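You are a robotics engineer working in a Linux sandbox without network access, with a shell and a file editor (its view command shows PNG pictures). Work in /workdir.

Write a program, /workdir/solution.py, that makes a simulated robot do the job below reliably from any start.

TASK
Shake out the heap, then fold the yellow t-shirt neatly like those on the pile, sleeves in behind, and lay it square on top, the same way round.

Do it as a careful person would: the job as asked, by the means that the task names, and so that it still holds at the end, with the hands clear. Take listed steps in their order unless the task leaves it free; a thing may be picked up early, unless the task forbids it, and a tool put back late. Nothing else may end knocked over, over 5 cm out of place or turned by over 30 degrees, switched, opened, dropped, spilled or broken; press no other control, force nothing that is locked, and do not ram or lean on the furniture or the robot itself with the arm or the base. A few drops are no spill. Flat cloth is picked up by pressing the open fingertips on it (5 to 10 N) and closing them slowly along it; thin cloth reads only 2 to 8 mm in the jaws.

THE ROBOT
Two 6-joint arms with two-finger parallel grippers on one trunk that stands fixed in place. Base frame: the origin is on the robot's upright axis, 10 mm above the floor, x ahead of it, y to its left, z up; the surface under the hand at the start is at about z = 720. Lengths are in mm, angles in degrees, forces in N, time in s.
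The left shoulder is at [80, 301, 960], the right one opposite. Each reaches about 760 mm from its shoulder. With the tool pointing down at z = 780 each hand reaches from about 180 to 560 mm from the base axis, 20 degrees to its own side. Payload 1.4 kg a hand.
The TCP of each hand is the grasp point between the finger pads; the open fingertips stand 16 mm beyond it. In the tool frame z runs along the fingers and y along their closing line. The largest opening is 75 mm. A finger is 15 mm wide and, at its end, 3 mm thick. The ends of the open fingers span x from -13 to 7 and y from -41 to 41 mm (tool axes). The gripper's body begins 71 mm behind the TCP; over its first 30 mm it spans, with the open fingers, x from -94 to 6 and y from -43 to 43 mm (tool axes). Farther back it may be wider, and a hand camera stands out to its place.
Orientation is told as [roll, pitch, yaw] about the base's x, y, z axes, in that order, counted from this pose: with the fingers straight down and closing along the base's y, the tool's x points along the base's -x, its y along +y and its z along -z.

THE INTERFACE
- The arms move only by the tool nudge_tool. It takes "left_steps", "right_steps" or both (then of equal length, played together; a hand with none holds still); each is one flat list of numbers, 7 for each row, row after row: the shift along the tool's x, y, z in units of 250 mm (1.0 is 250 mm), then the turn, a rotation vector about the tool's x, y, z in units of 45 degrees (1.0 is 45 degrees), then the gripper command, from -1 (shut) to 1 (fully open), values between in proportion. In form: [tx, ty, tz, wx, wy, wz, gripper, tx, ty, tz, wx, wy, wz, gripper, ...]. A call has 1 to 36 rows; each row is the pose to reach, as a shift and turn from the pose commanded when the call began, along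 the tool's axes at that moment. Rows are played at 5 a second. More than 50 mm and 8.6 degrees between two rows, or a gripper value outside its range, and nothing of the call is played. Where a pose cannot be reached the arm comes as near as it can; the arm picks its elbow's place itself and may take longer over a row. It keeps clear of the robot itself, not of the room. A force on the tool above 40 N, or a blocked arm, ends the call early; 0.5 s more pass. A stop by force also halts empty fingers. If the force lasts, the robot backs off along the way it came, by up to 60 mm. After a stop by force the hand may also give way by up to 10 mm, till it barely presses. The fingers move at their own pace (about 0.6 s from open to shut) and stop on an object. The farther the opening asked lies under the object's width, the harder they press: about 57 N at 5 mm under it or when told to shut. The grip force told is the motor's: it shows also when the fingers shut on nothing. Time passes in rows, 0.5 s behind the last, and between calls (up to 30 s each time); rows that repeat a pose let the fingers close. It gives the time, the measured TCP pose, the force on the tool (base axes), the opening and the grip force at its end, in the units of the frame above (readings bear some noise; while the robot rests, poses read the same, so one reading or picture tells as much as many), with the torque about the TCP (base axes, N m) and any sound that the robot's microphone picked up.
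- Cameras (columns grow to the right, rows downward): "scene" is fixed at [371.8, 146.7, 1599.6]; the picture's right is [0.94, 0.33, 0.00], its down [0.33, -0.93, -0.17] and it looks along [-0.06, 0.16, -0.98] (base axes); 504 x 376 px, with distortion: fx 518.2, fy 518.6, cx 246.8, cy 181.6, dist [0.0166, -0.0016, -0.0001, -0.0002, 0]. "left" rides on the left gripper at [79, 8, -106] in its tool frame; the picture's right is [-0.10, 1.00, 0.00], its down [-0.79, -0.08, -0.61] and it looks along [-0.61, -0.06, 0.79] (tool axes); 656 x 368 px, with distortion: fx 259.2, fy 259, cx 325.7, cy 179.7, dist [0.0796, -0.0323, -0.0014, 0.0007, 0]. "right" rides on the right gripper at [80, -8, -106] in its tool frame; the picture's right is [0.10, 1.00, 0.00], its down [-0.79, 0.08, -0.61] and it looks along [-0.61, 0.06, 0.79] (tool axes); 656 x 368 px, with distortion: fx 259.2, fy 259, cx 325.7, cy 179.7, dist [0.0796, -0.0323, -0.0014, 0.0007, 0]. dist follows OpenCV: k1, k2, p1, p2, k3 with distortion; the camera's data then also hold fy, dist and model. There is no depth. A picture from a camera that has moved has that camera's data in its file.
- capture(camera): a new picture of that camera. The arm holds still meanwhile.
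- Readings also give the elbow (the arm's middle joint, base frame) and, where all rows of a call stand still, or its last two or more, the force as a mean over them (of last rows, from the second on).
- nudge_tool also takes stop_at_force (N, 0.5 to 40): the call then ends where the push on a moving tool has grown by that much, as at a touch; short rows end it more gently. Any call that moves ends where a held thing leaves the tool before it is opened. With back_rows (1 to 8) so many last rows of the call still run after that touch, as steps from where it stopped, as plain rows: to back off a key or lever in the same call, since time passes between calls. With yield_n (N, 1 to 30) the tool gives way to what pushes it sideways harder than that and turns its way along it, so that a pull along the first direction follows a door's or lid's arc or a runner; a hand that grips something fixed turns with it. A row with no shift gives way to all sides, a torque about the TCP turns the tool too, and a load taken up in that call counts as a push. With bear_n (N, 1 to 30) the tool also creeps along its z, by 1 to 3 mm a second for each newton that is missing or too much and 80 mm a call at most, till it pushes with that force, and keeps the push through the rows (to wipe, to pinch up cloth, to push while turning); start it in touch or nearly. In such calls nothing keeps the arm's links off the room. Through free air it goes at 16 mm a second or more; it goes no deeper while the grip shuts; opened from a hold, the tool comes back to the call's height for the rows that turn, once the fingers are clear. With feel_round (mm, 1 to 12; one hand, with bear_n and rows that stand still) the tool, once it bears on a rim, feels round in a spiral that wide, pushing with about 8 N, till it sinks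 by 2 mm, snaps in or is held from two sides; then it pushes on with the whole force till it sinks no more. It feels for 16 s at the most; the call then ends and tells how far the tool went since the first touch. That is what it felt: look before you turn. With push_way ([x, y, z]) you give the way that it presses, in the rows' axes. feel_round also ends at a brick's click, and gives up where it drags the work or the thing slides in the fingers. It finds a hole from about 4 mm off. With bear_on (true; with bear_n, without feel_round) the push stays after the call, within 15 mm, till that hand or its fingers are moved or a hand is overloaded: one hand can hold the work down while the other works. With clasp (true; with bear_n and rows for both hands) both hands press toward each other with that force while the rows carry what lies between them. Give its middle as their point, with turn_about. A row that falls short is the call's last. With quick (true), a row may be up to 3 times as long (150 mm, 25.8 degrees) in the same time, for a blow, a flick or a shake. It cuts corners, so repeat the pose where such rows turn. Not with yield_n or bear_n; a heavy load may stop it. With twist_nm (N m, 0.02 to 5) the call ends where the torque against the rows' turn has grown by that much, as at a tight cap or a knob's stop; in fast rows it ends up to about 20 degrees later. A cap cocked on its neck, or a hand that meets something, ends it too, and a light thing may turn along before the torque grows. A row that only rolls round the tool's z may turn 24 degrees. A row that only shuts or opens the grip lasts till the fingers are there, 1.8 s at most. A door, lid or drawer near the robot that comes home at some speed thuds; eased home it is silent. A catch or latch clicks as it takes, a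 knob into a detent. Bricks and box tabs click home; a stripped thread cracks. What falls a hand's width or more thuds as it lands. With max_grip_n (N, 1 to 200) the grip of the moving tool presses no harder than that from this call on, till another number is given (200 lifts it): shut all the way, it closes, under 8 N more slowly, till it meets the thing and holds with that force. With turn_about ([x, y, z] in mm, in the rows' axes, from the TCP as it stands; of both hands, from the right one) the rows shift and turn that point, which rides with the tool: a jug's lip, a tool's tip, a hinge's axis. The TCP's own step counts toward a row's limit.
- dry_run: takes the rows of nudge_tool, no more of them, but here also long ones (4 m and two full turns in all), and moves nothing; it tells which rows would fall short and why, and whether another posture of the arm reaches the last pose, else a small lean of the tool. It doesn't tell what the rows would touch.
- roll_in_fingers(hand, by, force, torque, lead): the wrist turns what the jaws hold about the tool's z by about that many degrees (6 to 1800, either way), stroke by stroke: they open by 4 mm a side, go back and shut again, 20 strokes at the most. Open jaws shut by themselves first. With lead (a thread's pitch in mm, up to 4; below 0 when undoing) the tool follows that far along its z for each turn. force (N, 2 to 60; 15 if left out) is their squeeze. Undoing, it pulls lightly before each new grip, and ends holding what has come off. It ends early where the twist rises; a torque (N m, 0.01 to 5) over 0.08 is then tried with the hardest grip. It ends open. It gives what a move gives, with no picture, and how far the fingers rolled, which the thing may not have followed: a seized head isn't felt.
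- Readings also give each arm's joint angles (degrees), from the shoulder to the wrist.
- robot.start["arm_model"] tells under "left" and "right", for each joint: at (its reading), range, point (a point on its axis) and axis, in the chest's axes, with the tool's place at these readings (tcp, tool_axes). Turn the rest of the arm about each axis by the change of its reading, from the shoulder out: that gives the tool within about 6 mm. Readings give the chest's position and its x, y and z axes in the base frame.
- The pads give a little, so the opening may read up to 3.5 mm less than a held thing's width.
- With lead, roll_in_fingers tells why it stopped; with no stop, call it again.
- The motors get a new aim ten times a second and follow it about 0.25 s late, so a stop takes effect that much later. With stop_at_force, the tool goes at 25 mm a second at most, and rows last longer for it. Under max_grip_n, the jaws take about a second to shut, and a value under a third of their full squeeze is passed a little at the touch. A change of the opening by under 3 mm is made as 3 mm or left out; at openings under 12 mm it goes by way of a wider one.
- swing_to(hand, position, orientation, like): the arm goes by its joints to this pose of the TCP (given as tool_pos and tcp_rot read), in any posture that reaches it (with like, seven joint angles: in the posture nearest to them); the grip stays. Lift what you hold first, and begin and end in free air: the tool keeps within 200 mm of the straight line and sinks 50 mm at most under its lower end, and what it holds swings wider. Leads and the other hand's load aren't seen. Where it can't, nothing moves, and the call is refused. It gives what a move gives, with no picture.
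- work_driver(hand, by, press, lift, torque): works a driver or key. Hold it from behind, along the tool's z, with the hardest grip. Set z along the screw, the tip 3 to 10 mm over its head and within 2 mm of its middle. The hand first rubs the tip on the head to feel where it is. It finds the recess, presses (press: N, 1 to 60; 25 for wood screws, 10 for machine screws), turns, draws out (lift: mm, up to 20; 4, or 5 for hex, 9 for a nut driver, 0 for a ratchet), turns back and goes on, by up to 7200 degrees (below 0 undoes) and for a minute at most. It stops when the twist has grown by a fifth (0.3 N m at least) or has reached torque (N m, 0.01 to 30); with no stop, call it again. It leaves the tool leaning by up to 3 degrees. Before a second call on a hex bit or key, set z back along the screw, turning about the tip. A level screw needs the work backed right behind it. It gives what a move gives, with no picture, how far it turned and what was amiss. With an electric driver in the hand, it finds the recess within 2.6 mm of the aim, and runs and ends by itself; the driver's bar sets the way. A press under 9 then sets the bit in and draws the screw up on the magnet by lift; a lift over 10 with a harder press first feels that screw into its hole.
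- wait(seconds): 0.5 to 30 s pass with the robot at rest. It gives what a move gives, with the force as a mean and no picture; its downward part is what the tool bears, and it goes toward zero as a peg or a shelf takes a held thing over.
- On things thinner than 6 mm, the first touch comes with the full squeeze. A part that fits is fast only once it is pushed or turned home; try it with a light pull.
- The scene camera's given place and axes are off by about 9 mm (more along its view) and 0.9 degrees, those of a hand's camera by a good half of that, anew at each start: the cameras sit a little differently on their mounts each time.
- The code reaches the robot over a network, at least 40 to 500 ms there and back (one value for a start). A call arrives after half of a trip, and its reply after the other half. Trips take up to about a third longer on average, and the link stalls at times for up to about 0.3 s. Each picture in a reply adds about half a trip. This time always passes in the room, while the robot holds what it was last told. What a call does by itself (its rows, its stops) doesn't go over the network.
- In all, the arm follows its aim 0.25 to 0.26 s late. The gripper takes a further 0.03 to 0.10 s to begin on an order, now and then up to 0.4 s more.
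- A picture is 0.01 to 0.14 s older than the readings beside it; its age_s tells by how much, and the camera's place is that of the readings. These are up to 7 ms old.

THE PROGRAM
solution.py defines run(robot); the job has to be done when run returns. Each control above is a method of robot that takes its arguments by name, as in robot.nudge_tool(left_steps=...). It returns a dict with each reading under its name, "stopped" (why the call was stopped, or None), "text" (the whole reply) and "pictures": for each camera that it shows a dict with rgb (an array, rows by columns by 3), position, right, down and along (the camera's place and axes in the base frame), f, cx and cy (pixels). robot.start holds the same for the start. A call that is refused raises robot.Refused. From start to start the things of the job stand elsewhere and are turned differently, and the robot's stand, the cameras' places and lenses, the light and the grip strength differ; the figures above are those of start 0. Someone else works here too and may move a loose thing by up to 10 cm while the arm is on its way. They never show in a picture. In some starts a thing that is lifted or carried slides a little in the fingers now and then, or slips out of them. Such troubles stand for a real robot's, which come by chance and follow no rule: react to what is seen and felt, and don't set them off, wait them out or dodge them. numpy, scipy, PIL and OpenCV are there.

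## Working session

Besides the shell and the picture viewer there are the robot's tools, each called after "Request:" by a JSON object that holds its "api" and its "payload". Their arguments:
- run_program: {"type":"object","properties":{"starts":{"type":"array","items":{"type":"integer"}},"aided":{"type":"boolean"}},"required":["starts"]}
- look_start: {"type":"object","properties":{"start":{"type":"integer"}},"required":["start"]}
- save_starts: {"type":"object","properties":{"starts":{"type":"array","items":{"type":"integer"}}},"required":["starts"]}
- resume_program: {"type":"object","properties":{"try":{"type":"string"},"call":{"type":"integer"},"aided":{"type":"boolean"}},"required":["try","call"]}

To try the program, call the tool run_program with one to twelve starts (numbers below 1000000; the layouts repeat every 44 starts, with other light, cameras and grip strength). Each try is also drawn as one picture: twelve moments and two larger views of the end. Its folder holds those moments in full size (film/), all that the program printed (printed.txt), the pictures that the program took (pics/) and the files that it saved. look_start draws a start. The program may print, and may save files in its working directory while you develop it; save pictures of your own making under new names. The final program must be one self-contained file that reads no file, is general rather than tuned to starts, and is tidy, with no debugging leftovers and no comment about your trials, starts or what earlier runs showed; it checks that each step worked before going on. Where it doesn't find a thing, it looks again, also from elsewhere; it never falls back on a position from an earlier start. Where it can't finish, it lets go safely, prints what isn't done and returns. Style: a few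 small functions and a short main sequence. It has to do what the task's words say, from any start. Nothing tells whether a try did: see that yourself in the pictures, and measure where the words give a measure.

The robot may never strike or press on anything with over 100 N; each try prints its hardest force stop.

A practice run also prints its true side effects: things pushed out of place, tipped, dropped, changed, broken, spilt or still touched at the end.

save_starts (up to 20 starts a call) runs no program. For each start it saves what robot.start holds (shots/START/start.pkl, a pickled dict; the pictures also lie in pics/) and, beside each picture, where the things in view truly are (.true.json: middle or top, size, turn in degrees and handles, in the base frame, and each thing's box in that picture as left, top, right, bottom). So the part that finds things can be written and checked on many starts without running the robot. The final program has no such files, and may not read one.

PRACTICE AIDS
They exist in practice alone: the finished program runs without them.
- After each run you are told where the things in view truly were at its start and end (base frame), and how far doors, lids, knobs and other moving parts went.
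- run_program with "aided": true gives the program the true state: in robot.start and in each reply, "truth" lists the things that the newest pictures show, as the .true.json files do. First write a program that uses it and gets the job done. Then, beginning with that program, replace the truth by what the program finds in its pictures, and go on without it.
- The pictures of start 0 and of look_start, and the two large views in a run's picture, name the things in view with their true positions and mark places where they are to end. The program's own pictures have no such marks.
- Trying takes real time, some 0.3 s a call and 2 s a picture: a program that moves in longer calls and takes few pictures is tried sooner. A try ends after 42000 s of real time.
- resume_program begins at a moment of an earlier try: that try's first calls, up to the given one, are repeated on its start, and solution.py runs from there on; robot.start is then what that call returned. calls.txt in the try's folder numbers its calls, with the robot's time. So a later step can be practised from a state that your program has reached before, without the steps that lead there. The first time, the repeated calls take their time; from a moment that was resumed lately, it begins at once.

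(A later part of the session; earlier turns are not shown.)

View /workdir/view/a.png

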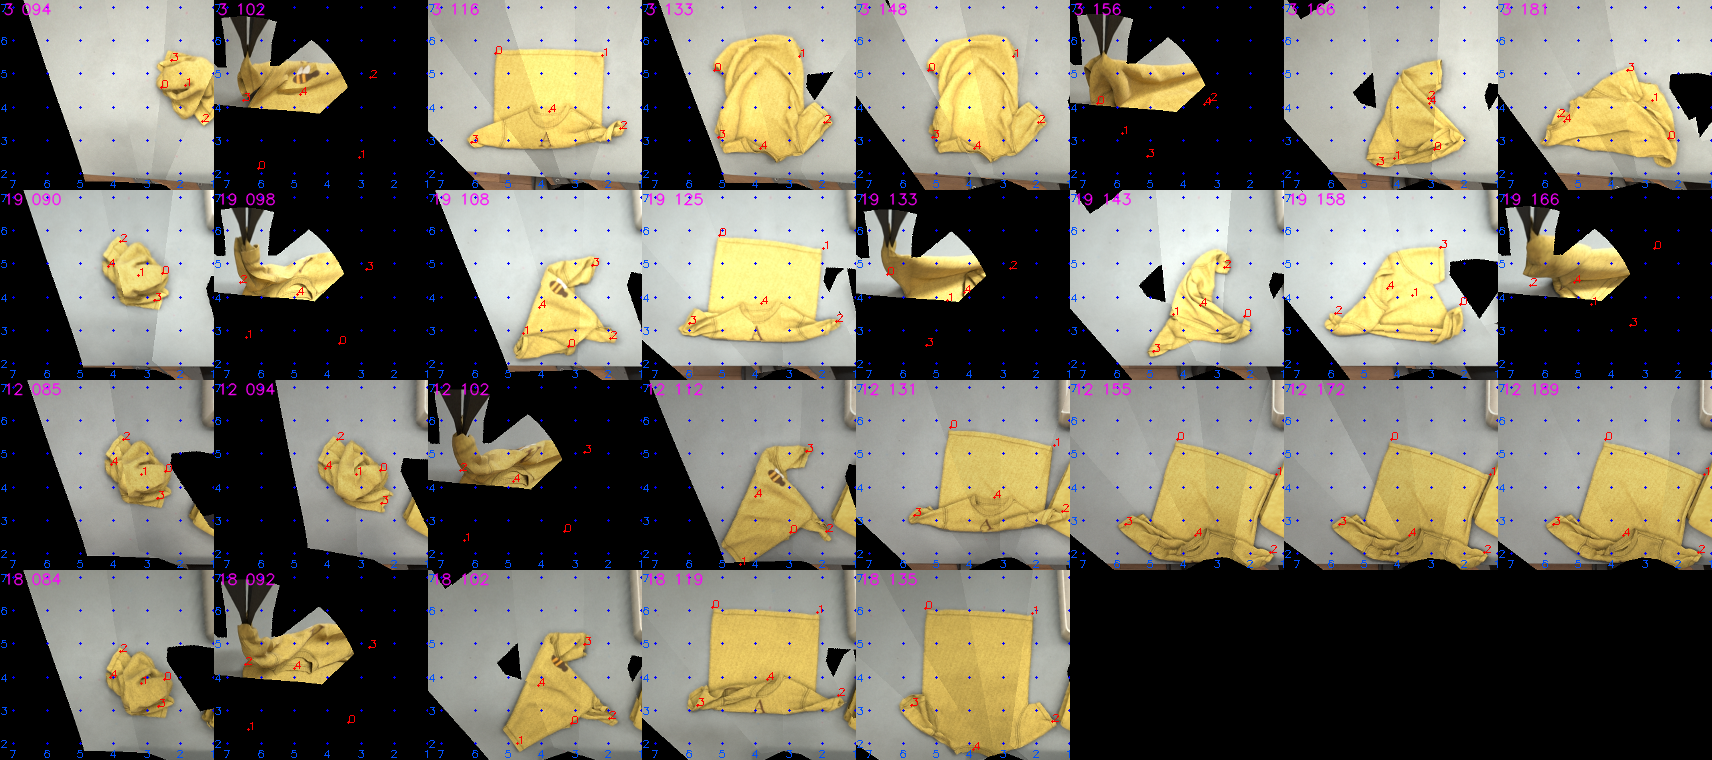

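```bash
cd /workdir && wc -l src/*.py && cat src/a_geometry.py src/b_vision.py
```

```text
  126 src/a_geometry.py
  141 src/b_vision.py
  147 src/c_rig.py
  147 src/d_calibrate.py
  200 src/e_spread.py
  178 src/f_fold.py
   19 src/g_main.py
  958 total
"""Shake out a heaped t-shirt, fold it with the sleeves behind and lay it on the pile."""
from contextlib import suppress
from itertools import product

import cv2
import numpy as np
from scipy import ndimage
from scipy.optimize import least_squares
from scipy.spatial.transform import Rotation

LEFT, RIGHT = HANDS = ("left", "right")
SIDES = {LEFT: 1, RIGHT: -1}
ARM_BASE = {LEFT: np.array([60.0, 300.0]), RIGHT: np.array([60.0, -300.0])}
SHOULDER_OUT, SHOULDER_Z, UPPER_ARM, FOREARM, WRIST_LINK = 20.0, 960.0, 264.0, 252.2, 74.0
JOINT_MIN = np.array([-130, -80, 19, -70, -80, -113])
JOINT_MAX = np.array([130, 110, 156, 98, 80, 113])
TIP = np.array([-3.0, 0.0, 16.0])  # fingertips from the TCP, tool axes
WRIST = np.array([-41.0, 0.0, -182.3])  # wrist from the fingertips
LENS = np.array([82.0, 0.0, -122.0])  # hand camera from the fingertips
MOTOR = np.array([-72.0, 0.0, -110.0])  # the far end of the gripper's body
TRUNK = np.array([197, 520, 895])  # camera and motor have to stay beyond one of these
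DOWN = np.diag([-1.0, 1.0, -1.0])
OPEN = 75.0
FINGER_HALF = 10.0
EVASIONS = np.array(sorted(product(range(-30, 31, 3), range(-50, 61)), key=lambda e: np.hypot(*e)))  # of yaw and lean
JOINT_STIFFNESS = np.array([80e3, 80e3, 40e3])  # shoulder, elbow, wrist: N mm per radian
# How far off the readings may be: the six joints, the arm's base, the camera's turn and its shift.
LIKELY_ERROR = np.array([0.3, 0.6, 0.5, 3, 3, 3, 12, 12, 4, 0.4, 0.4, 0.4, 5, 5, 6])
JOINTS, BASE, LENS_TURN, LENS_SHIFT = slice(0, 6), slice(6, 9), slice(9, 12), slice(12, 15)
PARK = {LEFT: dict(at=(230, 640), h=220, yaw=60, lean=10), RIGHT: dict(at=(290, -480), h=240, yaw=0, lean=10)}
READY = {LEFT: dict(at=(400, 420), h=200, yaw=10, lean=10, roll=0, spin=0),
         RIGHT: dict(at=(240, 40), h=200, yaw=62, lean=15, roll=0, spin=0)}
WORK_MIDDLE = np.array([440.0, 380.0])
HANDOVER = np.array([320.0, 205.0])  # where both hands can pick up cloth
# Half the outline of the spread shirt: along it from the collar, and across from its middle line.
HALF_SHIRT = np.array([(13, 0), (0, 57), (37, 133), (110, 235), (188, 198), (183, 157), (425, 157)], float)
HALF_FLOPPED = np.array([(123, 0), (123, 120), (135, 235), (175, 235), (200, 157), (425, 157)], float)  # shoulders fallen over
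HALF_STRIP = np.array([(13, 0), (0, 57), (15, 92), (425, 80)], float)  # side folded in
SHIRT_LENGTH = HALF_SHIRT[:, 0].max()
CUFF_SPAN = 2 * HALF_SHIRT[:, 1].max() - 10
SHOULDER = 100.0  # the middle of a shoulder seam, from the middle line
BALANCE = -10.0  # where the packet is held, from its middle toward the collar
SLEEVE_BAND = (35, 195)  # between these distances from the collar lie the sleeves
SLEEVE_OUT = 205  # a sleeve that can be held so far from the middle line is not curled


class Failed(Exception):
    """A step did not work."""


def persist(tries, step, *args):
    """Repeat a step until it works, but only so often."""
    for _ in range(tries - 1):
        try:
            return step(*args)
        except Failed as failure:
            print("trying again:", failure)
    return step(*args)


# ---------------------------------------------------------------- geometry

def heading(degrees):
    return np.array([np.cos(np.radians(degrees)), np.sin(np.radians(degrees))])


def bearing(vector):
    return float(np.degrees(np.arctan2(vector[1], vector[0])))


def wrap(degrees):
    return (degrees + 180) % 360 - 180


def length(vector):
    return np.linalg.norm(vector, axis=-1)


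def tool_axes(yaw, lean, roll=0.0, spin=0.0):
    """Fingers down and turned by yaw; their tips then point ahead by lean and to the left by roll, and spin."""
    angles = np.stack(np.broadcast_arrays(yaw, -np.asarray(lean), roll), -1)
    spun = Rotation.from_euler("z", spin, degrees=True).as_matrix()
    return Rotation.from_euler("ZYX", angles, degrees=True).as_matrix() @ spun @ DOWN


def joints_for(hand, tip, axes):
    """The arm's joint angles for a pose of the fingertips."""
    wrist = tip + axes @ WRIST
    away = wrist[..., :2] - ARM_BASE[hand]
    swing = np.arctan2(away[..., 1], away[..., 0])
    cos, sin = np.cos(swing)[..., None], np.sin(swing)[..., None]
    out = cos * axes[..., 0, :] + sin * axes[..., 1, :]
    across = cos * axes[..., 1, :] - sin * axes[..., 0, :]
    pitch = np.arctan2(out[..., 2], -axes[..., 2, 2])
    r = length(away) - SHOULDER_OUT - WRIST_LINK * np.sin(pitch)
    z = wrist[..., 2] - SHOULDER_Z + WRIST_LINK * np.cos(pitch)
    elbow = np.arccos(np.clip((r * r + z * z - UPPER_ARM ** 2 - FOREARM ** 2) / (2 * UPPER_ARM * FOREARM), -1, 1))
    shoulder = np.arctan2(r, z) - np.arctan2(FOREARM * np.sin(elbow), UPPER_ARM + FOREARM * np.cos(elbow))
    return np.degrees(np.stack([swing, shoulder, elbow, np.pi - pitch - shoulder - elbow,
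                                np.arcsin(np.clip(across[..., 2], -1, 1)),
                                np.arctan2(-across[..., 0], across[..., 1])], -1))


def pose_for(hand, joints):
    """The pose of the fingertips at these joint angles."""
    swing, shoulder, elbow, nod, tilt, spin = joints
    pitch = 180 - shoulder - elbow - nod
    z, r = UPPER_ARM * heading(shoulder) + FOREARM * heading(shoulder + elbow) + WRIST_LINK * heading(180 - pitch)
    axes = tool_axes(swing, pitch, tilt, spin)
    wrist = np.append(ARM_BASE[hand] + (SHOULDER_OUT + r) * heading(swing), SHOULDER_Z + z)
    return wrist - axes @ WRIST, axes


def steps_between(hand, start, end, step, turn):
    """In how many even steps the joints get from start to end, if the tool may only move and turn so far in each."""
    for count in range(1, 200):
        tips, axes = map(np.array, zip(*[pose_for(hand, joints[:6]) for joints in np.linspace(start, end, count + 1)]))
        turns = Rotation.from_matrix(axes[1:] @ axes[:-1].transpose(0, 2, 1)).magnitude()
        if length(np.diff(tips - axes @ TIP, axis=0)).max() < step and turns.max() < np.radians(turn):
            break
    return count


def within_range(joints):
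    return ((joints > JOINT_MIN) & (joints < JOINT_MAX)).all(-1)


# ---------------------------------------------------------------- pictures

def project(picture, place, axes, points):
    """Pixels of points, for a camera at that place with those axes; far outside where out of view."""
    local = (points - place) @ axes
    depth = np.maximum(local[..., 2], 1e-3)
    x, y = local[..., 0] / depth, local[..., 1] / depth
    k1, k2, p1, p2, k3 = picture["dist"]
    r = np.minimum(x * x + y * y, 2.6)
    scale = 1 + k1 * r + k2 * r * r + k3 * r ** 3
    x, y = np.clip(x, -3, 3), np.clip(y, -3, 3)
    return np.stack([picture["f"] * (x * scale + 2 * p1 * x * y + p2 * (r + 2 * x * x)) + picture["cx"],
                     picture["fy"] * (y * scale + 2 * p2 * x * y + p1 * (r + 2 * y * y)) + picture["cy"]], -1)


def clear_of_gripper(picture, tip, axes):
    """Which pixels of a hand camera its own open gripper leaves free."""
    finger = np.array([(-13, 33, 6), (15, 33, 6), (15, 46, 6), (-13, 46, 6),
                       (15, 30, -66), (15, 68, -66), (-60, 30, -76), (-60, 90, -76)])
    body = np.array([(x, y, -84) for x in (16, -90) for y in (-66, 66)])
    free = np.ones(picture["rgb"].shape[:2], np.uint8)
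    for part in (finger, finger * [1, -1, 1], body):
        pixels = project(picture, picture["place"], picture["axes"], tip + part @ axes.T)
        cv2.fillConvexPoly(free, cv2.convexHull(pixels.astype(np.int32)), 0)
    return free


class TopView:
    """A level plane as seen from above, pieced together from pictures."""

    def __init__(self, pictures, z, low=(120, -480), high=(920, 920), cell=2.0):
        self.low, self.cell = np.array(low, float), cell
        self.xy = np.stack(np.meshgrid(*[np.arange(a, b, cell) for a, b in zip(low, high)], indexing="ij"), -1)
        points = np.dstack([self.xy, np.full(self.xy.shape[:2], z)])
        self.rgb = np.zeros(points.shape, np.float32)
        slant = np.full(points.shape[:2], np.inf)
        for picture in pictures:
            pixels = project(picture, picture["place"], picture["axes"], points).astype(np.float32)
            own = length(self.xy - picture["place"][:2]) / (picture["place"][2] - z)
            better = (cv2.remap(picture["free"], pixels, None, cv2.INTER_NEAREST) > 0) & (own < np.minimum(slant, 1.6))
            self.rgb[better] = cv2.remap(picture["rgb"], pixels, None, cv2.INTER_LINEAR,
                                         borderMode=cv2.BORDER_REPLICATE)[better]
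            slant[better] = own[better]
        self.seen = np.isfinite(slant)
        red, green, blue = cv2.split(cv2.GaussianBlur(self.rgb, (0, 0), 1.5 / cell))
        yellow = (np.minimum(red, green) - blue > 0.26 * (red + 12)) & (green - blue > 0.5 * (red - blue))
        self.cloth = ndimage.binary_opening(ndimage.binary_fill_holes(yellow & self.seen), iterations=2)

    def garments(self, ignore=None):
        """The yellow patches, largest first, leaving out what a box covers."""
        labels, count = ndimage.label(self.cloth & ~ignore.covers(self.xy, 25) if ignore else self.cloth)
        patches = [labels == k for k in range(1, count + 1)]
        return sorted((p for p in patches if p.sum() * self.cell ** 2 > 8000), key=np.sum, reverse=True)

    def inks(self, patch):
        """Maps of the share of browner, of paler and of dark dull marks among a patch's plain cloth."""
        red, green, blue = cv2.split(cv2.GaussianBlur(self.rgb, (0, 0), 1 / self.cell) + 8)
        hue, light = [value / np.median(value[patch]) for value in (green / red, green)]
        pallor = blue / green - np.median((blue / green)[patch])
        inner = ndimage.binary_erosion(ndimage.binary_closing(patch, iterations=10), iterations=2)
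        return [cv2.GaussianBlur(np.float32(marks & inner), (0, 0), 12 / self.cell)
                for marks in (hue < 0.9, pallor > 0.25, (hue < 0.98) & (pallor > 0.1) & (light < 0.6))]

    def printed(self, patch):
        """Where a patch has the most of both browner and paler marks, and their share there."""
        share = np.minimum(*self.inks(patch)[:2])
        return self.xy[np.unravel_index(share.argmax(), share.shape)], share.max()


class Box:
    """A rectangle on the table: u runs along it from its middle, v to the left."""

    def __init__(self, middle, direction, size=(0, 0), top=0):
        self.middle, self.direction, self.size, self.top = np.asarray(middle, float), direction, np.asarray(size, float), top
        self.axes = np.array([heading(direction), heading(direction + 90)])

    def at(self, u, v):
        return self.middle + u * self.axes[0] + v * self.axes[1]

    def local(self, points):
        return (points - self.middle) @ self.axes.T

    def covers(self, points, margin=0):
        return (abs(self.local(points)) < self.size / 2 + margin).all(-1)


class Garment:
    """A yellow patch in a top view."""

    def __init__(self, view, patch):
        self.view, self.patch = view, patch
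        self.points = view.xy[patch]
        self.area = patch.sum() * view.cell ** 2
        contour = max(cv2.findContours(patch.astype(np.uint8), cv2.RETR_EXTERNAL, cv2.CHAIN_APPROX_NONE)[0], key=len)
        self.outline = view.xy[contour[:, 0, 1], contour[:, 0, 0]]
        self.depth = ndimage.distance_transform_edt(patch)[patch] * view.cell
        self.mark, share = view.printed(patch)
        self.face_up = share > 0.12 or view.inks(patch)[2].max() > 0.1

    def farthest(self, direction, inside=0, among=True):
        """The point farthest in a direction among those that lie so far inside the outline."""
        points = self.points[(self.depth >= inside) & among]
        if not len(points):
            raise Failed("there is no cloth where it should be")
        return points[np.argmax(points @ heading(direction))]

    def darkest(self, lines):
        """Which of these lines, each a row of points, runs along the darkest narrow shadow."""
        shadows = cv2.morphologyEx(np.log(self.view.rgb[..., 1] + 10), cv2.MORPH_BLACKHAT, np.ones((11, 11)))
        cells = (np.asarray(lines) - self.view.low) / self.view.cell
        return ndimage.map_coordinates(shadows, np.moveaxis(cells, -1, 0), order=1).mean(-1).argmax()

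    def box(self, roughly):
        """The rectangle whose sides follow the outline best, pointing roughly in this direction."""
        def misfit(x):
            return (abs(Box(x[:2], x[2]).local(self.outline)) - x[3:] / 2).max(-1)

        turns = roughly + np.arange(-45, 46, 3)
        spans = [np.ptp(Box((0, 0), turn).local(self.outline), axis=0) for turn in turns]
        best = np.argmin(np.prod(spans, -1))
        x = least_squares(misfit, [*self.points.mean(0), turns[best], *spans[best]], loss="soft_l1", f_scale=3).x
        return Box(x[:2], x[2], x[3:])

    def fit(self, left_half, right_half, guess, among=True):
        """The place where a shape fits the outline best, and their overlap."""
        shape = np.vstack([left_half, right_half[::-1] * [1, -1]]).astype(np.float32)

        def inside_by(x, points):
            return np.array([cv2.pointPolygonTest(shape, tuple(p), True) for p in Box(x[:2], x[2]).local(points)])

        outline = self.outline[among & (np.arange(len(self.outline)) % 3 == 0)]
        x = least_squares(inside_by, [*guess.middle, guess.direction], args=(outline,), loss="cauchy", f_scale=6,
                          jac=lambda x, p: np.transpose([inside_by(x + d, p) - inside_by(x - d, p) for d in np.eye(3) / 2])).x
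        shared = self.area * np.mean(inside_by(x, self.points[::7]) > 0)
        return Box(x[:2], x[2]), shared / (self.area + cv2.contourArea(shape) - shared)

    def as_spread(self, left_half=HALF_SHIRT, right_half=HALF_SHIRT):
        """Where the shirt begins if it lies spread with its collar toward the robot, and how well that fits."""
        return self.fit(left_half, right_half, Box((self.points[:, 0].max() - SHIRT_LENGTH, self.points[:, 1].mean()), 0))
```

```bash
cd /workdir && cat src/c_rig.py src/d_calibrate.py
```

```text
# ---------------------------------------------------------------- the robot

class Rig:
    """Both arms and their cameras, with the errors of their readings taken out.

    A hand's state is: at (x, y), h (of its lowest point over the table), yaw, lean, roll, spin, grip (opening) and press (N).
    """

    def __init__(self, robot):
        self.robot, self.reading = robot, robot.start
        self.table = 730.0
        self.error = {hand: np.zeros(len(LIKELY_ERROR)) for hand in HANDS}
        self.state, self.command, self.mount = {hand: dict(grip=OPEN) for hand in HANDS}, {}, {}
        for hand in HANDS:
            tip, axes = self.read_pose(hand)
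            picture = robot.start["pictures"][hand]
            lens = np.stack([picture[k] for k in ("right", "down", "along")], -1)
            self.mount[hand] = axes.T @ (picture["position"] - tip), axes.T @ lens
        self.take_bearings()
        self.read_state()

    def read_pose(self, hand):
        axes = Rotation.from_euler("xyz", self.reading[hand + "_tcp_rot"], degrees=True).as_matrix() @ DOWN
        return self.reading[hand + "_tool_pos"] + axes @ TIP, axes

    def true_pose(self, hand):
        tip, axes = pose_for(hand, joints_for(hand, *self.read_pose(hand)) + self.error[hand][JOINTS])
        return tip + self.error[hand][BASE], axes

    def read_state(self):
        for hand in HANDS:
            tip, axes = self.true_pose(hand)
            yaw, pitch, roll = Rotation.from_matrix(axes @ DOWN).as_euler("ZYX", degrees=True)
            self.state[hand] = dict(at=tip[:2], h=tip[2] - self.table, yaw=yaw, lean=-pitch, roll=roll, spin=0,
                                    grip=self.state[hand]["grip"], press=0)

    def take_bearings(self):
        """Make the poses now read the commanded ones."""
        for hand in HANDS:
            self.command[hand] = self.read_pose(hand)
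            with suppress(self.robot.Refused):
                self.robot.swing_to(hand=hand, position=list(self.reading[hand + "_tool_pos"]),
                                    orientation=list(self.reading[hand + "_tcp_rot"]),
                                    like=list(self.reading[hand + "_joint angles"]))

    def aim(self, hand, state):
        """The joint angles to command for a state, turning and leaning the hand where it must; or None."""
        error, spin = self.error[hand], 0
        tip = np.append(state["at"], self.table + state["h"]) - error[BASE]
        for _ in range(3):
            wrist = (joints_for(hand, tip, tool_axes(state["yaw"], state["lean"], state["roll"], spin)) - error[JOINTS])[5]
            spin += np.clip(state["spin"] - spin, JOINT_MIN[5] + 3 - wrist, JOINT_MAX[5] - 3 - wrist)
        options = tool_axes(state["yaw"] + EVASIONS[:, 0], state["lean"] + EVASIONS[:, 1], state["roll"], spin)
        tips = tip + np.outer(abs(options[:, 2, :2]) @ [FINGER_HALF, state["grip"] / 2], [0, 0, 1])
        joints = joints_for(hand, tips, options) - error[JOINTS]
        usable = within_range(joints)
        for part in (tips + options @ LENS, tips + options @ MOTOR):
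            usable &= (abs(part) > TRUNK).any(-1) & (part[:, 2] > self.table + 38)
        if not usable.any():
            return None
        joints = joints[usable.argmax()]
        links = [SHOULDER_OUT, UPPER_ARM * heading(joints[1])[1], FOREARM * heading(joints[1] + joints[2])[1]]
        levers = length(state["at"] - ARM_BASE[hand]) - np.cumsum(links)
        joints[1:4] += np.degrees(state["press"] * levers / JOINT_STIFFNESS)
        return joints

    def way_to(self, hand, start, goal, count):
        """Evenly spaced joint angles and openings from one state to another: straight if possible."""
        states = [{key: value + (goal[key] - value) * k / count for key, value in start.items()} for k in range(1, count + 1)]
        aims = {k: joints for k, state in enumerate(states, 1) if (joints := self.aim(hand, state)) is not None}
        if count not in aims:
            raise Failed(f"{np.round(goal['at'])} is out of the {hand} hand's reach")
        return [np.append(aims[min(n for n in aims if n >= k)], state["grip"]) for k, state in enumerate(states, 1)]

    def move(self, ways, quick=False, step=None):
        """Take each hand through its list of waypoints; a waypoint names what changes. Quick moves go by the joints."""
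        step, turn = step or (110 if quick else 45), 24 if quick else 8
        state = dict(self.state)
        rows = {hand: [np.append(joints_for(hand, *self.command[hand]), state[hand]["grip"])] for hand in ways}
        for points in zip(*ways.values()):
            goals = {hand: {key: np.asarray(point.get(key, value), float) for key, value in state[hand].items()}
                     for hand, point in zip(ways, points)}
            count = max(point.get("rows", 1) for point in points)
            for hand in () if quick else ways:
                count = max(count, steps_between(hand, rows[hand][-1], *self.way_to(hand, state[hand], goals[hand], 1), step, turn))
            for aims in zip(*[self.way_to(hand, state[hand], goals[hand], count) for hand in ways]):
                parts = max(steps_between(hand, rows[hand][-1], aim, max(step, 48), turn) for hand, aim in zip(ways, aims))
                for hand, aim in zip(ways, aims):
                    rows[hand] += list(np.linspace(rows[hand][-1], aim, parts + 1)[1:])
            state.update(goals)
        self.state = state
        for first in range(1, len(rows[hand]), 36):
            self.play({hand: [(*pose_for(hand, row[:6]), row[6]) for row in rows[hand][first:first + 36]] for hand in ways}, quick)

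    def play(self, rows, quick):
        steps = {}
        for hand, poses in rows.items():
            tip0, axes0 = self.command[hand]
            steps[hand + "_steps"] = [float(value) for tip, axes, grip in poses for value in (
                *axes0.T @ (tip - axes @ TIP - tip0 + axes0 @ TIP) / 250,
                *Rotation.from_matrix(axes0.T @ axes).as_rotvec(degrees=True) / 45,
                np.clip(2 * grip / OPEN - 1, -1, 1))]
            self.command[hand] = poses[-1][:2]
        try:
            self.reading = self.robot.nudge_tool(quick=quick, **steps)
            trouble = self.reading["stopped"] or next((key for key in self.reading if "out of reach" in key), None)
        except self.robot.Refused as refusal:
            trouble = str(refusal)
        if trouble:
            short = max(length(self.read_pose(hand)[0] - self.command[hand][0]) for hand in rows)
            self.take_bearings()
            if self.reading.get("stopped") or short > 20:
                self.read_state()
                raise Failed(trouble)

    def camera(self, picture, error):
        """The true place and axes of the camera that took a picture."""
        offset, lens = self.mount[picture["hand"]]
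        tip, axes = pose_for(picture["hand"], picture["joints"] + error[JOINTS])
        turn = Rotation.from_rotvec(error[LENS_TURN], degrees=True).as_matrix()
        return tip + error[BASE] + axes @ (offset + error[LENS_SHIFT]), axes @ turn @ lens

    def look(self, hand, **where):
        """Take a picture with a hand's camera from a waypoint."""
        self.move({hand: [{"grip": OPEN, "roll": 0, "spin": 0, "press": 0, **where}, {}]}, quick=True)
        return self.picture(hand)

    def picture(self, hand):
        picture = dict(self.robot.capture(camera=hand)["pictures"][hand], hand=hand)
        picture.update(place=picture["position"], axes=np.stack([picture[k] for k in ("right", "down", "along")], -1))
        offset, lens = self.mount[hand]
        axes = picture["axes"] @ lens.T
        tip = picture["place"] - axes @ offset
        picture.update(joints=joints_for(hand, tip, axes), free=clear_of_gripper(picture, tip, axes))
        picture["place"], picture["axes"] = self.camera(picture, self.error[hand])
        return picture

    def park(self, hand):
        """Raise a hand, upright if it can be, and take it aside."""
        state = dict(self.state[hand], h=max(self.state[hand]["h"], 160), press=0)
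        raised = [point for point in (dict(state, roll=0), state) if self.aim(hand, point) is not None]
        self.move({hand: raised[:1] + [dict(PARK[hand], roll=0, spin=0, press=0, grip=OPEN)]}, quick=True)

    def holds(self, hand, least=0.7):
        return self.reading[hand + "_gripper_width"] > least


# ---------------------------------------------------------------- getting to know the place

def find_print(rig):
    """Where the print of the pile's top shirt is."""
    pictures = []
    for y, yaw in ((-20, 0), (-200, 0), (-120, -30), (60, 10)):
        pictures.append(rig.look(RIGHT, at=(275, y), h=250, yaw=yaw, lean=-5))
        view = TopView(pictures[-1:], rig.table + 40)
        for patch in view.garments():
            spot, strength = view.printed(patch)
            print('patch', patch.sum() * 4, spot, strength)  # DEV
            if strength > 0.2 and view.seen[length(view.xy - spot) < 45].all():
                return np.append(spot, rig.table + 40), pictures[-1]
    raise Failed("the pile is not to be seen")


def viewpoints(rig, hand, mark):
    """Widely differing waypoints from which a hand's camera sees the mark."""
    options = np.array(list(product(range(-100, 101, 10), range(-20, 41, 10), range(-30, 31, 15),
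                                    range(-36, 37, 12), (240, 300, 360))), float)
    turn, lean, roll, aside, distance = options.T
    yaw = bearing(mark[:2] - ARM_BASE[hand]) + turn
    axes = tool_axes(yaw, lean, roll)
    ray = np.stack(np.broadcast_arrays(-0.36, np.tan(np.radians(aside)), 1), -1)
    lens = mark - np.einsum("nij,nj->ni", axes, ray * (distance / length(ray))[:, None])
    tip = lens - axes @ LENS
    usable = (within_range(joints_for(hand, tip, axes)) & within_range(joints_for(hand, tip + [0, 0, FINGER_HALF], axes))
              & (tip[:, 0] > 235) & (lens[:, 0] > 210) & (tip[:, 2] > mark[2] + 110) & (lens[:, 2] > mark[2] + 0.65 * distance))
    for wish_turn, wish in product((-90, 0, 90), ((-20, 0, -36, 240), (30, 0, -36, 360), (30, 0, 36, 240), (-20, 0, 36, 360))):
        k = np.argmin(length((options - [wish_turn, *wish]) / [10, 15, 40, 12, 80]) + 1e3 * ~usable)
        yield dict(at=tip[k, :2], h=tip[k, 2] - rig.table, yaw=yaw[k], lean=lean[k], roll=roll[k])


def sight(picture, pattern, mark):
    """The pixel at which a picture shows the pattern that lies near the mark, or None."""
    view = TopView([picture], mark[2], mark[:2] - 120, mark[:2] + 120, 1.0)
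    if not view.cloth.any():
        return None
    view.rgb[~view.seen] = np.median(view.rgb[view.cloth], 0)
    match = cv2.matchTemplate(view.rgb, pattern, cv2.TM_CCOEFF_NORMED)
    middle = view.xy[np.unravel_index(match.argmax(), match.shape)] + (np.array(pattern.shape[:2]) - 1) / 2
    if match.max() < 0.7 or not view.seen[length(view.xy - middle) < 18].all():
        return None
    return project(picture, picture["place"], picture["axes"], np.append(middle, mark[2]))


def calibrate(rig):
    """Find the errors of joints and camera mounts by watching the pile's print from many sides."""
    rig.park(LEFT)
    mark, picture = find_print(rig)
    pattern = TopView([picture], mark[2], mark[:2] - 30, mark[:2] + 30.5, 1.0).rgb
    sightings = []
    for hand in (RIGHT, LEFT):
        pictures = [rig.look(hand, **where) for where in viewpoints(rig, hand, mark)]
        found = [(picture, pixel) for picture in pictures if (pixel := sight(picture, pattern, mark)) is not None]
        rig.park(hand)
        print(hand, 'found', len(found))  # DEV
        if len(found) < 7:
            raise Failed("the pile's print was lost from view")
        sightings += found

    def misfit(x):
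        errors = dict(zip(HANDS, np.split(x[3:], 2)))
        off = [project(picture, *rig.camera(picture, errors[picture["hand"]]), mark + x[:3]) - pixel for picture, pixel in sightings]
        return np.concatenate([np.ravel(off) / 0.7, x[3:] / np.tile(LIKELY_ERROR, 2)])

    fit = least_squares(misfit, np.zeros(3 + 2 * len(LIKELY_ERROR)), loss="soft_l1", f_scale=2)
    print('fit', np.abs(fit.fun[:-30]).mean().round(2), *np.split(fit.x[3:], 2), mark + fit.x[:3])  # DEV
    if np.abs(fit.fun[:2 * len(sightings)]).mean() > 2:
        raise Failed("the pile did not lie still")
    rig.error = dict(zip(HANDS, np.split(fit.x[3:], 2)))
    rig.read_state()
    return mark + fit.x[:3]


def touch(rig, hand, spot, above):
    """The height at which the fingertips, coming down from above, meet the table."""
    over = dict(at=spot, yaw=bearing(spot - ARM_BASE[hand]), lean=0, roll=0, grip=35, h=170)
    rig.move({hand: [over, dict(h=above + 15)]}, quick=True)
    for h in np.arange(above, above - 120, -7.0):
        rig.move({hand: [dict(h=h)]})
        tip, axes = rig.true_pose(hand)
        reached = tip[2] - FINGER_HALF * abs(axes[2, 0]) - rig.table
        if reached - h > 13:
            rig.move({hand: [dict(h=170)]}, quick=True)
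            return reached
    raise Failed("the table was not found")


def look_down(rig, hand, direction):
    """A picture, from high up, of the band of table that runs in this direction from the arm's base."""
    side = -1 if hand == LEFT else 1
    turn = dict(yaw=direction + 85 * side, lean=-16, roll=-28 * side)
    tip = np.append(ARM_BASE[hand] + 345 * heading(direction), 453) - tool_axes(**turn) @ LENS
    return rig.look(hand, at=tip[:2], h=tip[2], **turn)


def survey(rig, hand, near, height, ignore=None):
    """The garment nearest to a point, looked at from above until all of its outline has been seen."""
    first = bearing(near - ARM_BASE[hand])
    directions = sorted(set(np.clip(first + 18 * np.arange(-4.5, 5), -64, 64)), key=lambda d: abs(d - first))
    pictures = [look_down(rig, hand, directions.pop(0))]
    while directions:
        pictures.append(look_down(rig, hand, directions.pop(0)))
        view = TopView(pictures, rig.table + height)
        patches = view.garments(ignore)
        if patches:
            patch = min(patches, key=lambda p: length(view.xy[p] - near).min())
            hidden = view.xy[ndimage.binary_dilation(patch, iterations=5) & ~view.seen & (view.xy[..., 0] > TRUNK[0])]
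            wanted = [d for d in map(bearing, hidden - ARM_BASE[hand]) if abs(d) < 70]
            if len(wanted) < 10:
                return Garment(view, patch)
            directions.sort(key=lambda d: abs(d - wanted[0]))
    raise Failed("the garment could not be seen whole")


def find_pile(rig, near, top):
    """The top shirt of the pile as a box that points toward its collar."""
    shirt = survey(rig, RIGHT, near, top - 8)
    pile = shirt.box(bearing(shirt.points.mean(0) - shirt.mark))
    print('pile', pile.middle, round(pile.direction), pile.size, round(top), pile.local(shirt.mark)); rig.pb = (pile.middle, pile.direction, pile.size); rig.ph = top  # DEV
    return Box(pile.middle, pile.direction, pile.size, top)


def bare_spot(wish, shirt, pile):
    """The spot nearest to the wished one where nothing lies on the table."""
    spots = np.array(list(product(range(250, 460, 10), range(0, 650, 10))), float)
    free = (length(spots[:, None] - shirt.points[::20]).min(1) > 55) & ~pile.covers(spots, 70)
    return spots[np.argmin(length(spots - wish) + 1e4 * ~free)]


def prepare(rig):
    """Calibrate the arms, feel for the table, and find the pile and the heap."""
    mark = persist(3, calibrate, rig)
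    pile = find_pile(rig, mark[:2], mark[2] - rig.table)
    rig.park(RIGHT)
    heap = survey(rig, LEFT, WORK_MIDDLE, 4, pile)
    table = touch(rig, LEFT, bare_spot((430, 550), heap, pile), pile.top - 20)
    rig.park(LEFT)
    rig.error[RIGHT][BASE][2] += table - touch(rig, RIGHT, bare_spot((260, 220), heap, pile), table + 14)
    rig.table += table
    pile.top -= table
    rig.read_state()
    rig.park(RIGHT)
    return pile
```

```bash
cd /workdir && cat src/e_spread.py
```

```text
# ---------------------------------------------------------------- handling cloth

def pinch(rig, grips, opening, force, sweep=0, least=0.7):
    """Pick up cloth under each hand's waypoint; where too little is caught, try again farther in.

    With sweep, the hand starts so far outward and comes in as it closes, to take an edge through all its layers.
    """
    def inward(grip, by):
        return grip["at"] + by * heading(grip["inward"])

    rig.move({hand: [READY[hand], {**grip, "at": inward(grip, -sweep), "grip": opening}, dict(h=45)]
              for hand, grip in grips.items()}, quick=True)
    for farther in (0, 8, 16):
        rig.move({hand: [dict(at=inward(grip, farther - sweep), h=30, grip=opening, rows=3), dict(h=12), dict(h=1, rows=2),
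                         dict(press=force, rows=3), dict(at=inward(grip, farther), grip=0, press=1.3 * force, rows=max(5, opening // 7)),
                         dict(press=force, rows=2), dict(h=12, press=0)] for hand, grip in grips.items()})
        grips = {hand: grip for hand, grip in grips.items() if not rig.holds(hand, least)}
        if not grips:
            return
        opening, force = opening + 5, force + 1
    raise Failed("the cloth was not caught")


def carry(rig, ways, **how):
    """Move with cloth in the hands and make sure that it is still there."""
    rig.move(ways, **how)
    if not all(rig.holds(hand) for hand in ways):
        raise Failed("the cloth slipped out")


def abreast(span, way, yaw=None):
    """Waypoints for both hands side by side, from the right hand's (x, y, h, lean)."""
    return {LEFT: [dict(at=(x, y + span), h=h, yaw=20, lean=lean) for x, y, h, lean in way],
            RIGHT: [dict(at=(x, y), h=h, yaw=yaw or bearing((x, y) - ARM_BASE[RIGHT]), lean=lean) for x, y, h, lean in way]}


def let_go(rig, hands):
    rig.move({hand: [dict(grip=35, h=rig.state[hand]["h"] + 2, rows=3), dict(h=rig.state[hand]["h"] + 60)] for hand in hands})


def grip_at(hand, spot, inward, lean=20, h=80):
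    return dict(at=spot, h=h, inward=inward, yaw=bearing(spot - ARM_BASE[hand]), lean=lean)


def can_pick(rig, hand, spot, pile):
    """Whether a hand reaches a spot on the table with its camera clear of the table and the pile."""
    joints = rig.aim(hand, dict(grip_at(hand, spot, 0), h=0, roll=0, spin=0, grip=0, press=0))
    if joints is None or spot[0] < 225:
        return False
    tip, axes = pose_for(hand, joints)
    lens = tip + axes @ LENS
    return lens[2] - rig.table > (68 if pile.covers(lens[:2], 35) else 42)


def hand_over(rig, spot):
    """Lay what the left hand holds where the right hand can take it."""
    start = rig.state[LEFT]["at"]
    high = np.clip(length(start - spot) / 3, 20, 130)
    carry(rig, {LEFT: [dict(at=(start + spot) / 2, h=high), dict(at=spot, h=14, yaw=0, lean=0)]})
    let_go(rig, [LEFT])


def set_down(rig):
    """Lower whatever the hands hold, let it go and move them aside."""
    holding = [hand for hand in HANDS if rig.state[hand]["grip"] < 10 and rig.holds(hand)]
    aloft = any(rig.state[hand]["h"] > 150 for hand in holding)
    with suppress(Failed):
        if aloft and len(holding) == 2:
            lay_away(rig, length(rig.state[LEFT]["at"] - rig.state[RIGHT]["at"]))
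        elif aloft:
            hand, spot = (LEFT, WORK_MIDDLE) if LEFT in holding else (RIGHT, HANDOVER + [0, 50])
            rig.park(RIGHT if hand == LEFT else LEFT)
            rig.move({hand: [dict(grip_at(hand, spot, 0, 40, rig.state[hand]["h"]), roll=0, spin=0), dict(h=70)]})
    with suppress(Failed):
        rig.move({hand: [dict(grip=50, press=0, rows=4)] for hand in HANDS})
    for hand in HANDS:
        with suppress(Failed):
            rig.park(hand)


# ---------------------------------------------------------------- spreading the shirt

def ends(shirt):
    """Grips for two corners that lie far apart, as the cuffs of a heap do: the one nearer to the right arm comes first."""
    hull = cv2.convexHull(shirt.outline.astype(np.float32))[:, 0]
    apart = length(hull[:, None] - hull)
    first = apart.max(1).argmax() if shirt.area < 55000 else hull[:, 0].argmin()
    near, far = sorted(hull[[first, apart[first].argmax()]], key=lambda p: length(p - ARM_BASE[RIGHT]))
    along = bearing(far - near)
    return (grip_at(RIGHT, shirt.farthest(along + 180, 12, length(shirt.points - near) < 80), along, h=150),
            grip_at(LEFT, shirt.farthest(along, 12, length(shirt.points - far) < 80), along + 180, h=150))


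def lay_away(rig, span):
    """Lower the hanging shirt onto the table with the side that faces the robot up."""
    carry(rig, abreast(span, [(250, 230, 400, 50), (245, 240, 310, 40), (390, 255, 160, 45), (500, 265, 60, 50)]), step=38)


def shake_out(rig, right, left):
    """Lift the shirt by its cuffs, stretch it and shake it."""
    pinch(rig, {LEFT: left, RIGHT: right}, 28, 4)
    carry(rig, {hand: [dict(h=150, lean=42)] + way for hand, way in abreast(CUFF_SPAN - 100, [(420, 180, 430, 60)]).items()})
    carry(rig, abreast(CUFF_SPAN, [(420, 180, 430, 60)]), step=25)
    carry(rig, abreast(CUFF_SPAN, [(480, 180, 480, 72), (380, 180, 400, 52)] * 3 + [(420, 180, 430, 60)]), quick=True, step=140)


def faces_robot(rig):
    """Whether the hanging shirt has its print on the robot's side."""
    lay_away(rig, CUFF_SPAN)
    carry(rig, {LEFT: [dict(at=(445, 650), h=130, yaw=0, lean=10), {}]})
    view = TopView([rig.picture(LEFT)], rig.table + 15)
    for patch in view.garments(): keep(rig, Garment(view, patch))  # DEV
    return any(Garment(view, patch).face_up for patch in view.garments()[:1])


def change_hands(rig, pile):
    """Put the cuffs down so that each hand can take the other's; gives the new grips."""
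    let_go(rig, [RIGHT])
    rig.park(RIGHT)
    hand_over(rig, HANDOVER)
    shirt = survey(rig, LEFT, HANDOVER + [80, 80], 4, pile)
    return (grip_at(RIGHT, shirt.farthest(-110, 12, length(shirt.points - HANDOVER) < 75), 60, 32),
            grip_at(LEFT, shirt.farthest(-60, 12, shirt.points[:, 0] > HANDOVER[0] + 80), 120))


def lay_out(rig):
    """Swing the hanging shirt's hem away and lay it down on the side that faces the robot."""
    carry(rig, abreast(CUFF_SPAN, [(470, 155, 395, 72)] * 6), step=20)
    carry(rig, abreast(CUFF_SPAN, [(525, 155, 395, 80), (580, 155, 395, 88), (580, 155, 395, 88), (578, 155, 325, 80),
                                   (545, 155, 235, 66), (495, 155, 165, 54), (445, 155, 115, 45), (397, 155, 82, 40),
                                   (352, 153, 62, 36), (313, 152, 54, 30)]), quick=True, step=140)
    let_go(rig, HANDS)


def open_shoulders(rig, shirt):
    """Turn back the shoulders, which have flopped over while the shirt hung by its cuffs."""
    place, _ = shirt.as_spread(HALF_FLOPPED, HALF_FLOPPED)
    along, across = place.local(shirt.points).T
    middle = along[abs(across) < 60]
    crease, seams = middle.min(), middle.min() + SHIRT_LENGTH - np.ptp(middle) + np.arange(-45, 0)
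    grips, ways = {}, {}
    for hand, side in SIDES.items():
        lines = [[place.at(u - 0.48 * v, side * (SHOULDER + v)) for v in range(-30, 35, 2)] for u in seams]
        flap = seams[shirt.darkest(lines)] - V('inset', 15, 19) - crease
        grips[hand] = dict(at=place.at(crease + flap, side * SHOULDER), h=80, inward=180, yaw=-62 * side, lean=25)
        print('flap', hand, round(crease), round(flap), grips[hand]["at"])  # DEV
        ways[hand] = [dict(at=place.at(crease + (flap + t / 20) * heading(t)[0], side * (SHOULDER + t / 30)), yaw=-side * (62 + t / 10),
                           h=12 + 0.8 * flap * heading(t)[1], roll=-side * t / 4.5) for t in range(30, 181, 30)]
    pinch(rig, grips, 20, 1.8)
    if V('open', 'A', 'B') == 'A':
        carry(rig, ways, step=25)
        rig.move({hand: [dict(grip=25, rows=3), dict(h=45), dict(at=rig.state[hand]["at"] + [90, 0], h=130, roll=0)] for hand in HANDS})
    else:
        span = 2 * SHOULDER + 12
        carry(rig, abreast(span, [(350, 275, 120, 45), (350, 275, 250, 55), (290, 285, 480, 75)], 62))
        carry(rig, abreast(span, [(290, 285, 480, 75)] * 4))
        carry(rig, abreast(span, [(388, 280, 475, 80), (485, 272, 470, 86), (487, 272, 470, 86), (485, 272, 361, 75), (460, 275, 233, 62),
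                                  (420, 280, 123, 45), (350, 285, 54, 38), (285, 290, 20, 30), (255, 290, 10, 28)], 62), quick=True, step=147)
        let_go(rig, HANDS)


def spread_step(rig, shirt, pile):
    """Do what brings the shirt nearer to lying flat on its face, collar toward the robot."""
    right, left = ends(shirt)
    place, overlap = shirt.as_spread(HALF_FLOPPED, HALF_FLOPPED)
    if overlap > 0.86 and not shirt.face_up and abs(place.direction) < 15:
        open_shoulders(rig, shirt)
        rig.opened = True  # DEV
    elif not can_pick(rig, RIGHT, right["at"], pile):
        spot = next((spot for spot in np.linspace(right["at"], HANDOVER, 20) if can_pick(rig, RIGHT, spot, pile)), HANDOVER)
        pinch(rig, {LEFT: grip_at(LEFT, right["at"], right["inward"], 0, 150)}, 28, 4)
        hand_over(rig, spot + 25 * heading(bearing(HANDOVER - right["at"])))
    else:
        shake_out(rig, right, left)
        if not faces_robot(rig):
            shake_out(rig, *change_hands(rig, pile))
        lay_out(rig)


def spread(rig, pile):
    """Work on the shirt until it lies flat on its face."""
    near = WORK_MIDDLE
    for _ in range(10):
        rig.park(RIGHT)
        shirt = survey(rig, LEFT, near, 4, pile)
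        near = shirt.points.mean(0)
        place, overlap = shirt.as_spread()
        print('spread', place.middle, round(place.direction), round(overlap, 3))  # DEV
        checkpoint(rig, 'spread')  # DEV
        if hasattr(rig, 'opened'): return shirt  # DEV
        if overlap > 0.81 and not shirt.face_up and abs(place.direction) < 25:
            return shirt
        try:
            spread_step(rig, shirt, pile)
        except Failed as failure:
            print("starting afresh:", failure)
            set_down(rig)
    raise Failed("the shirt could not be spread out")
```

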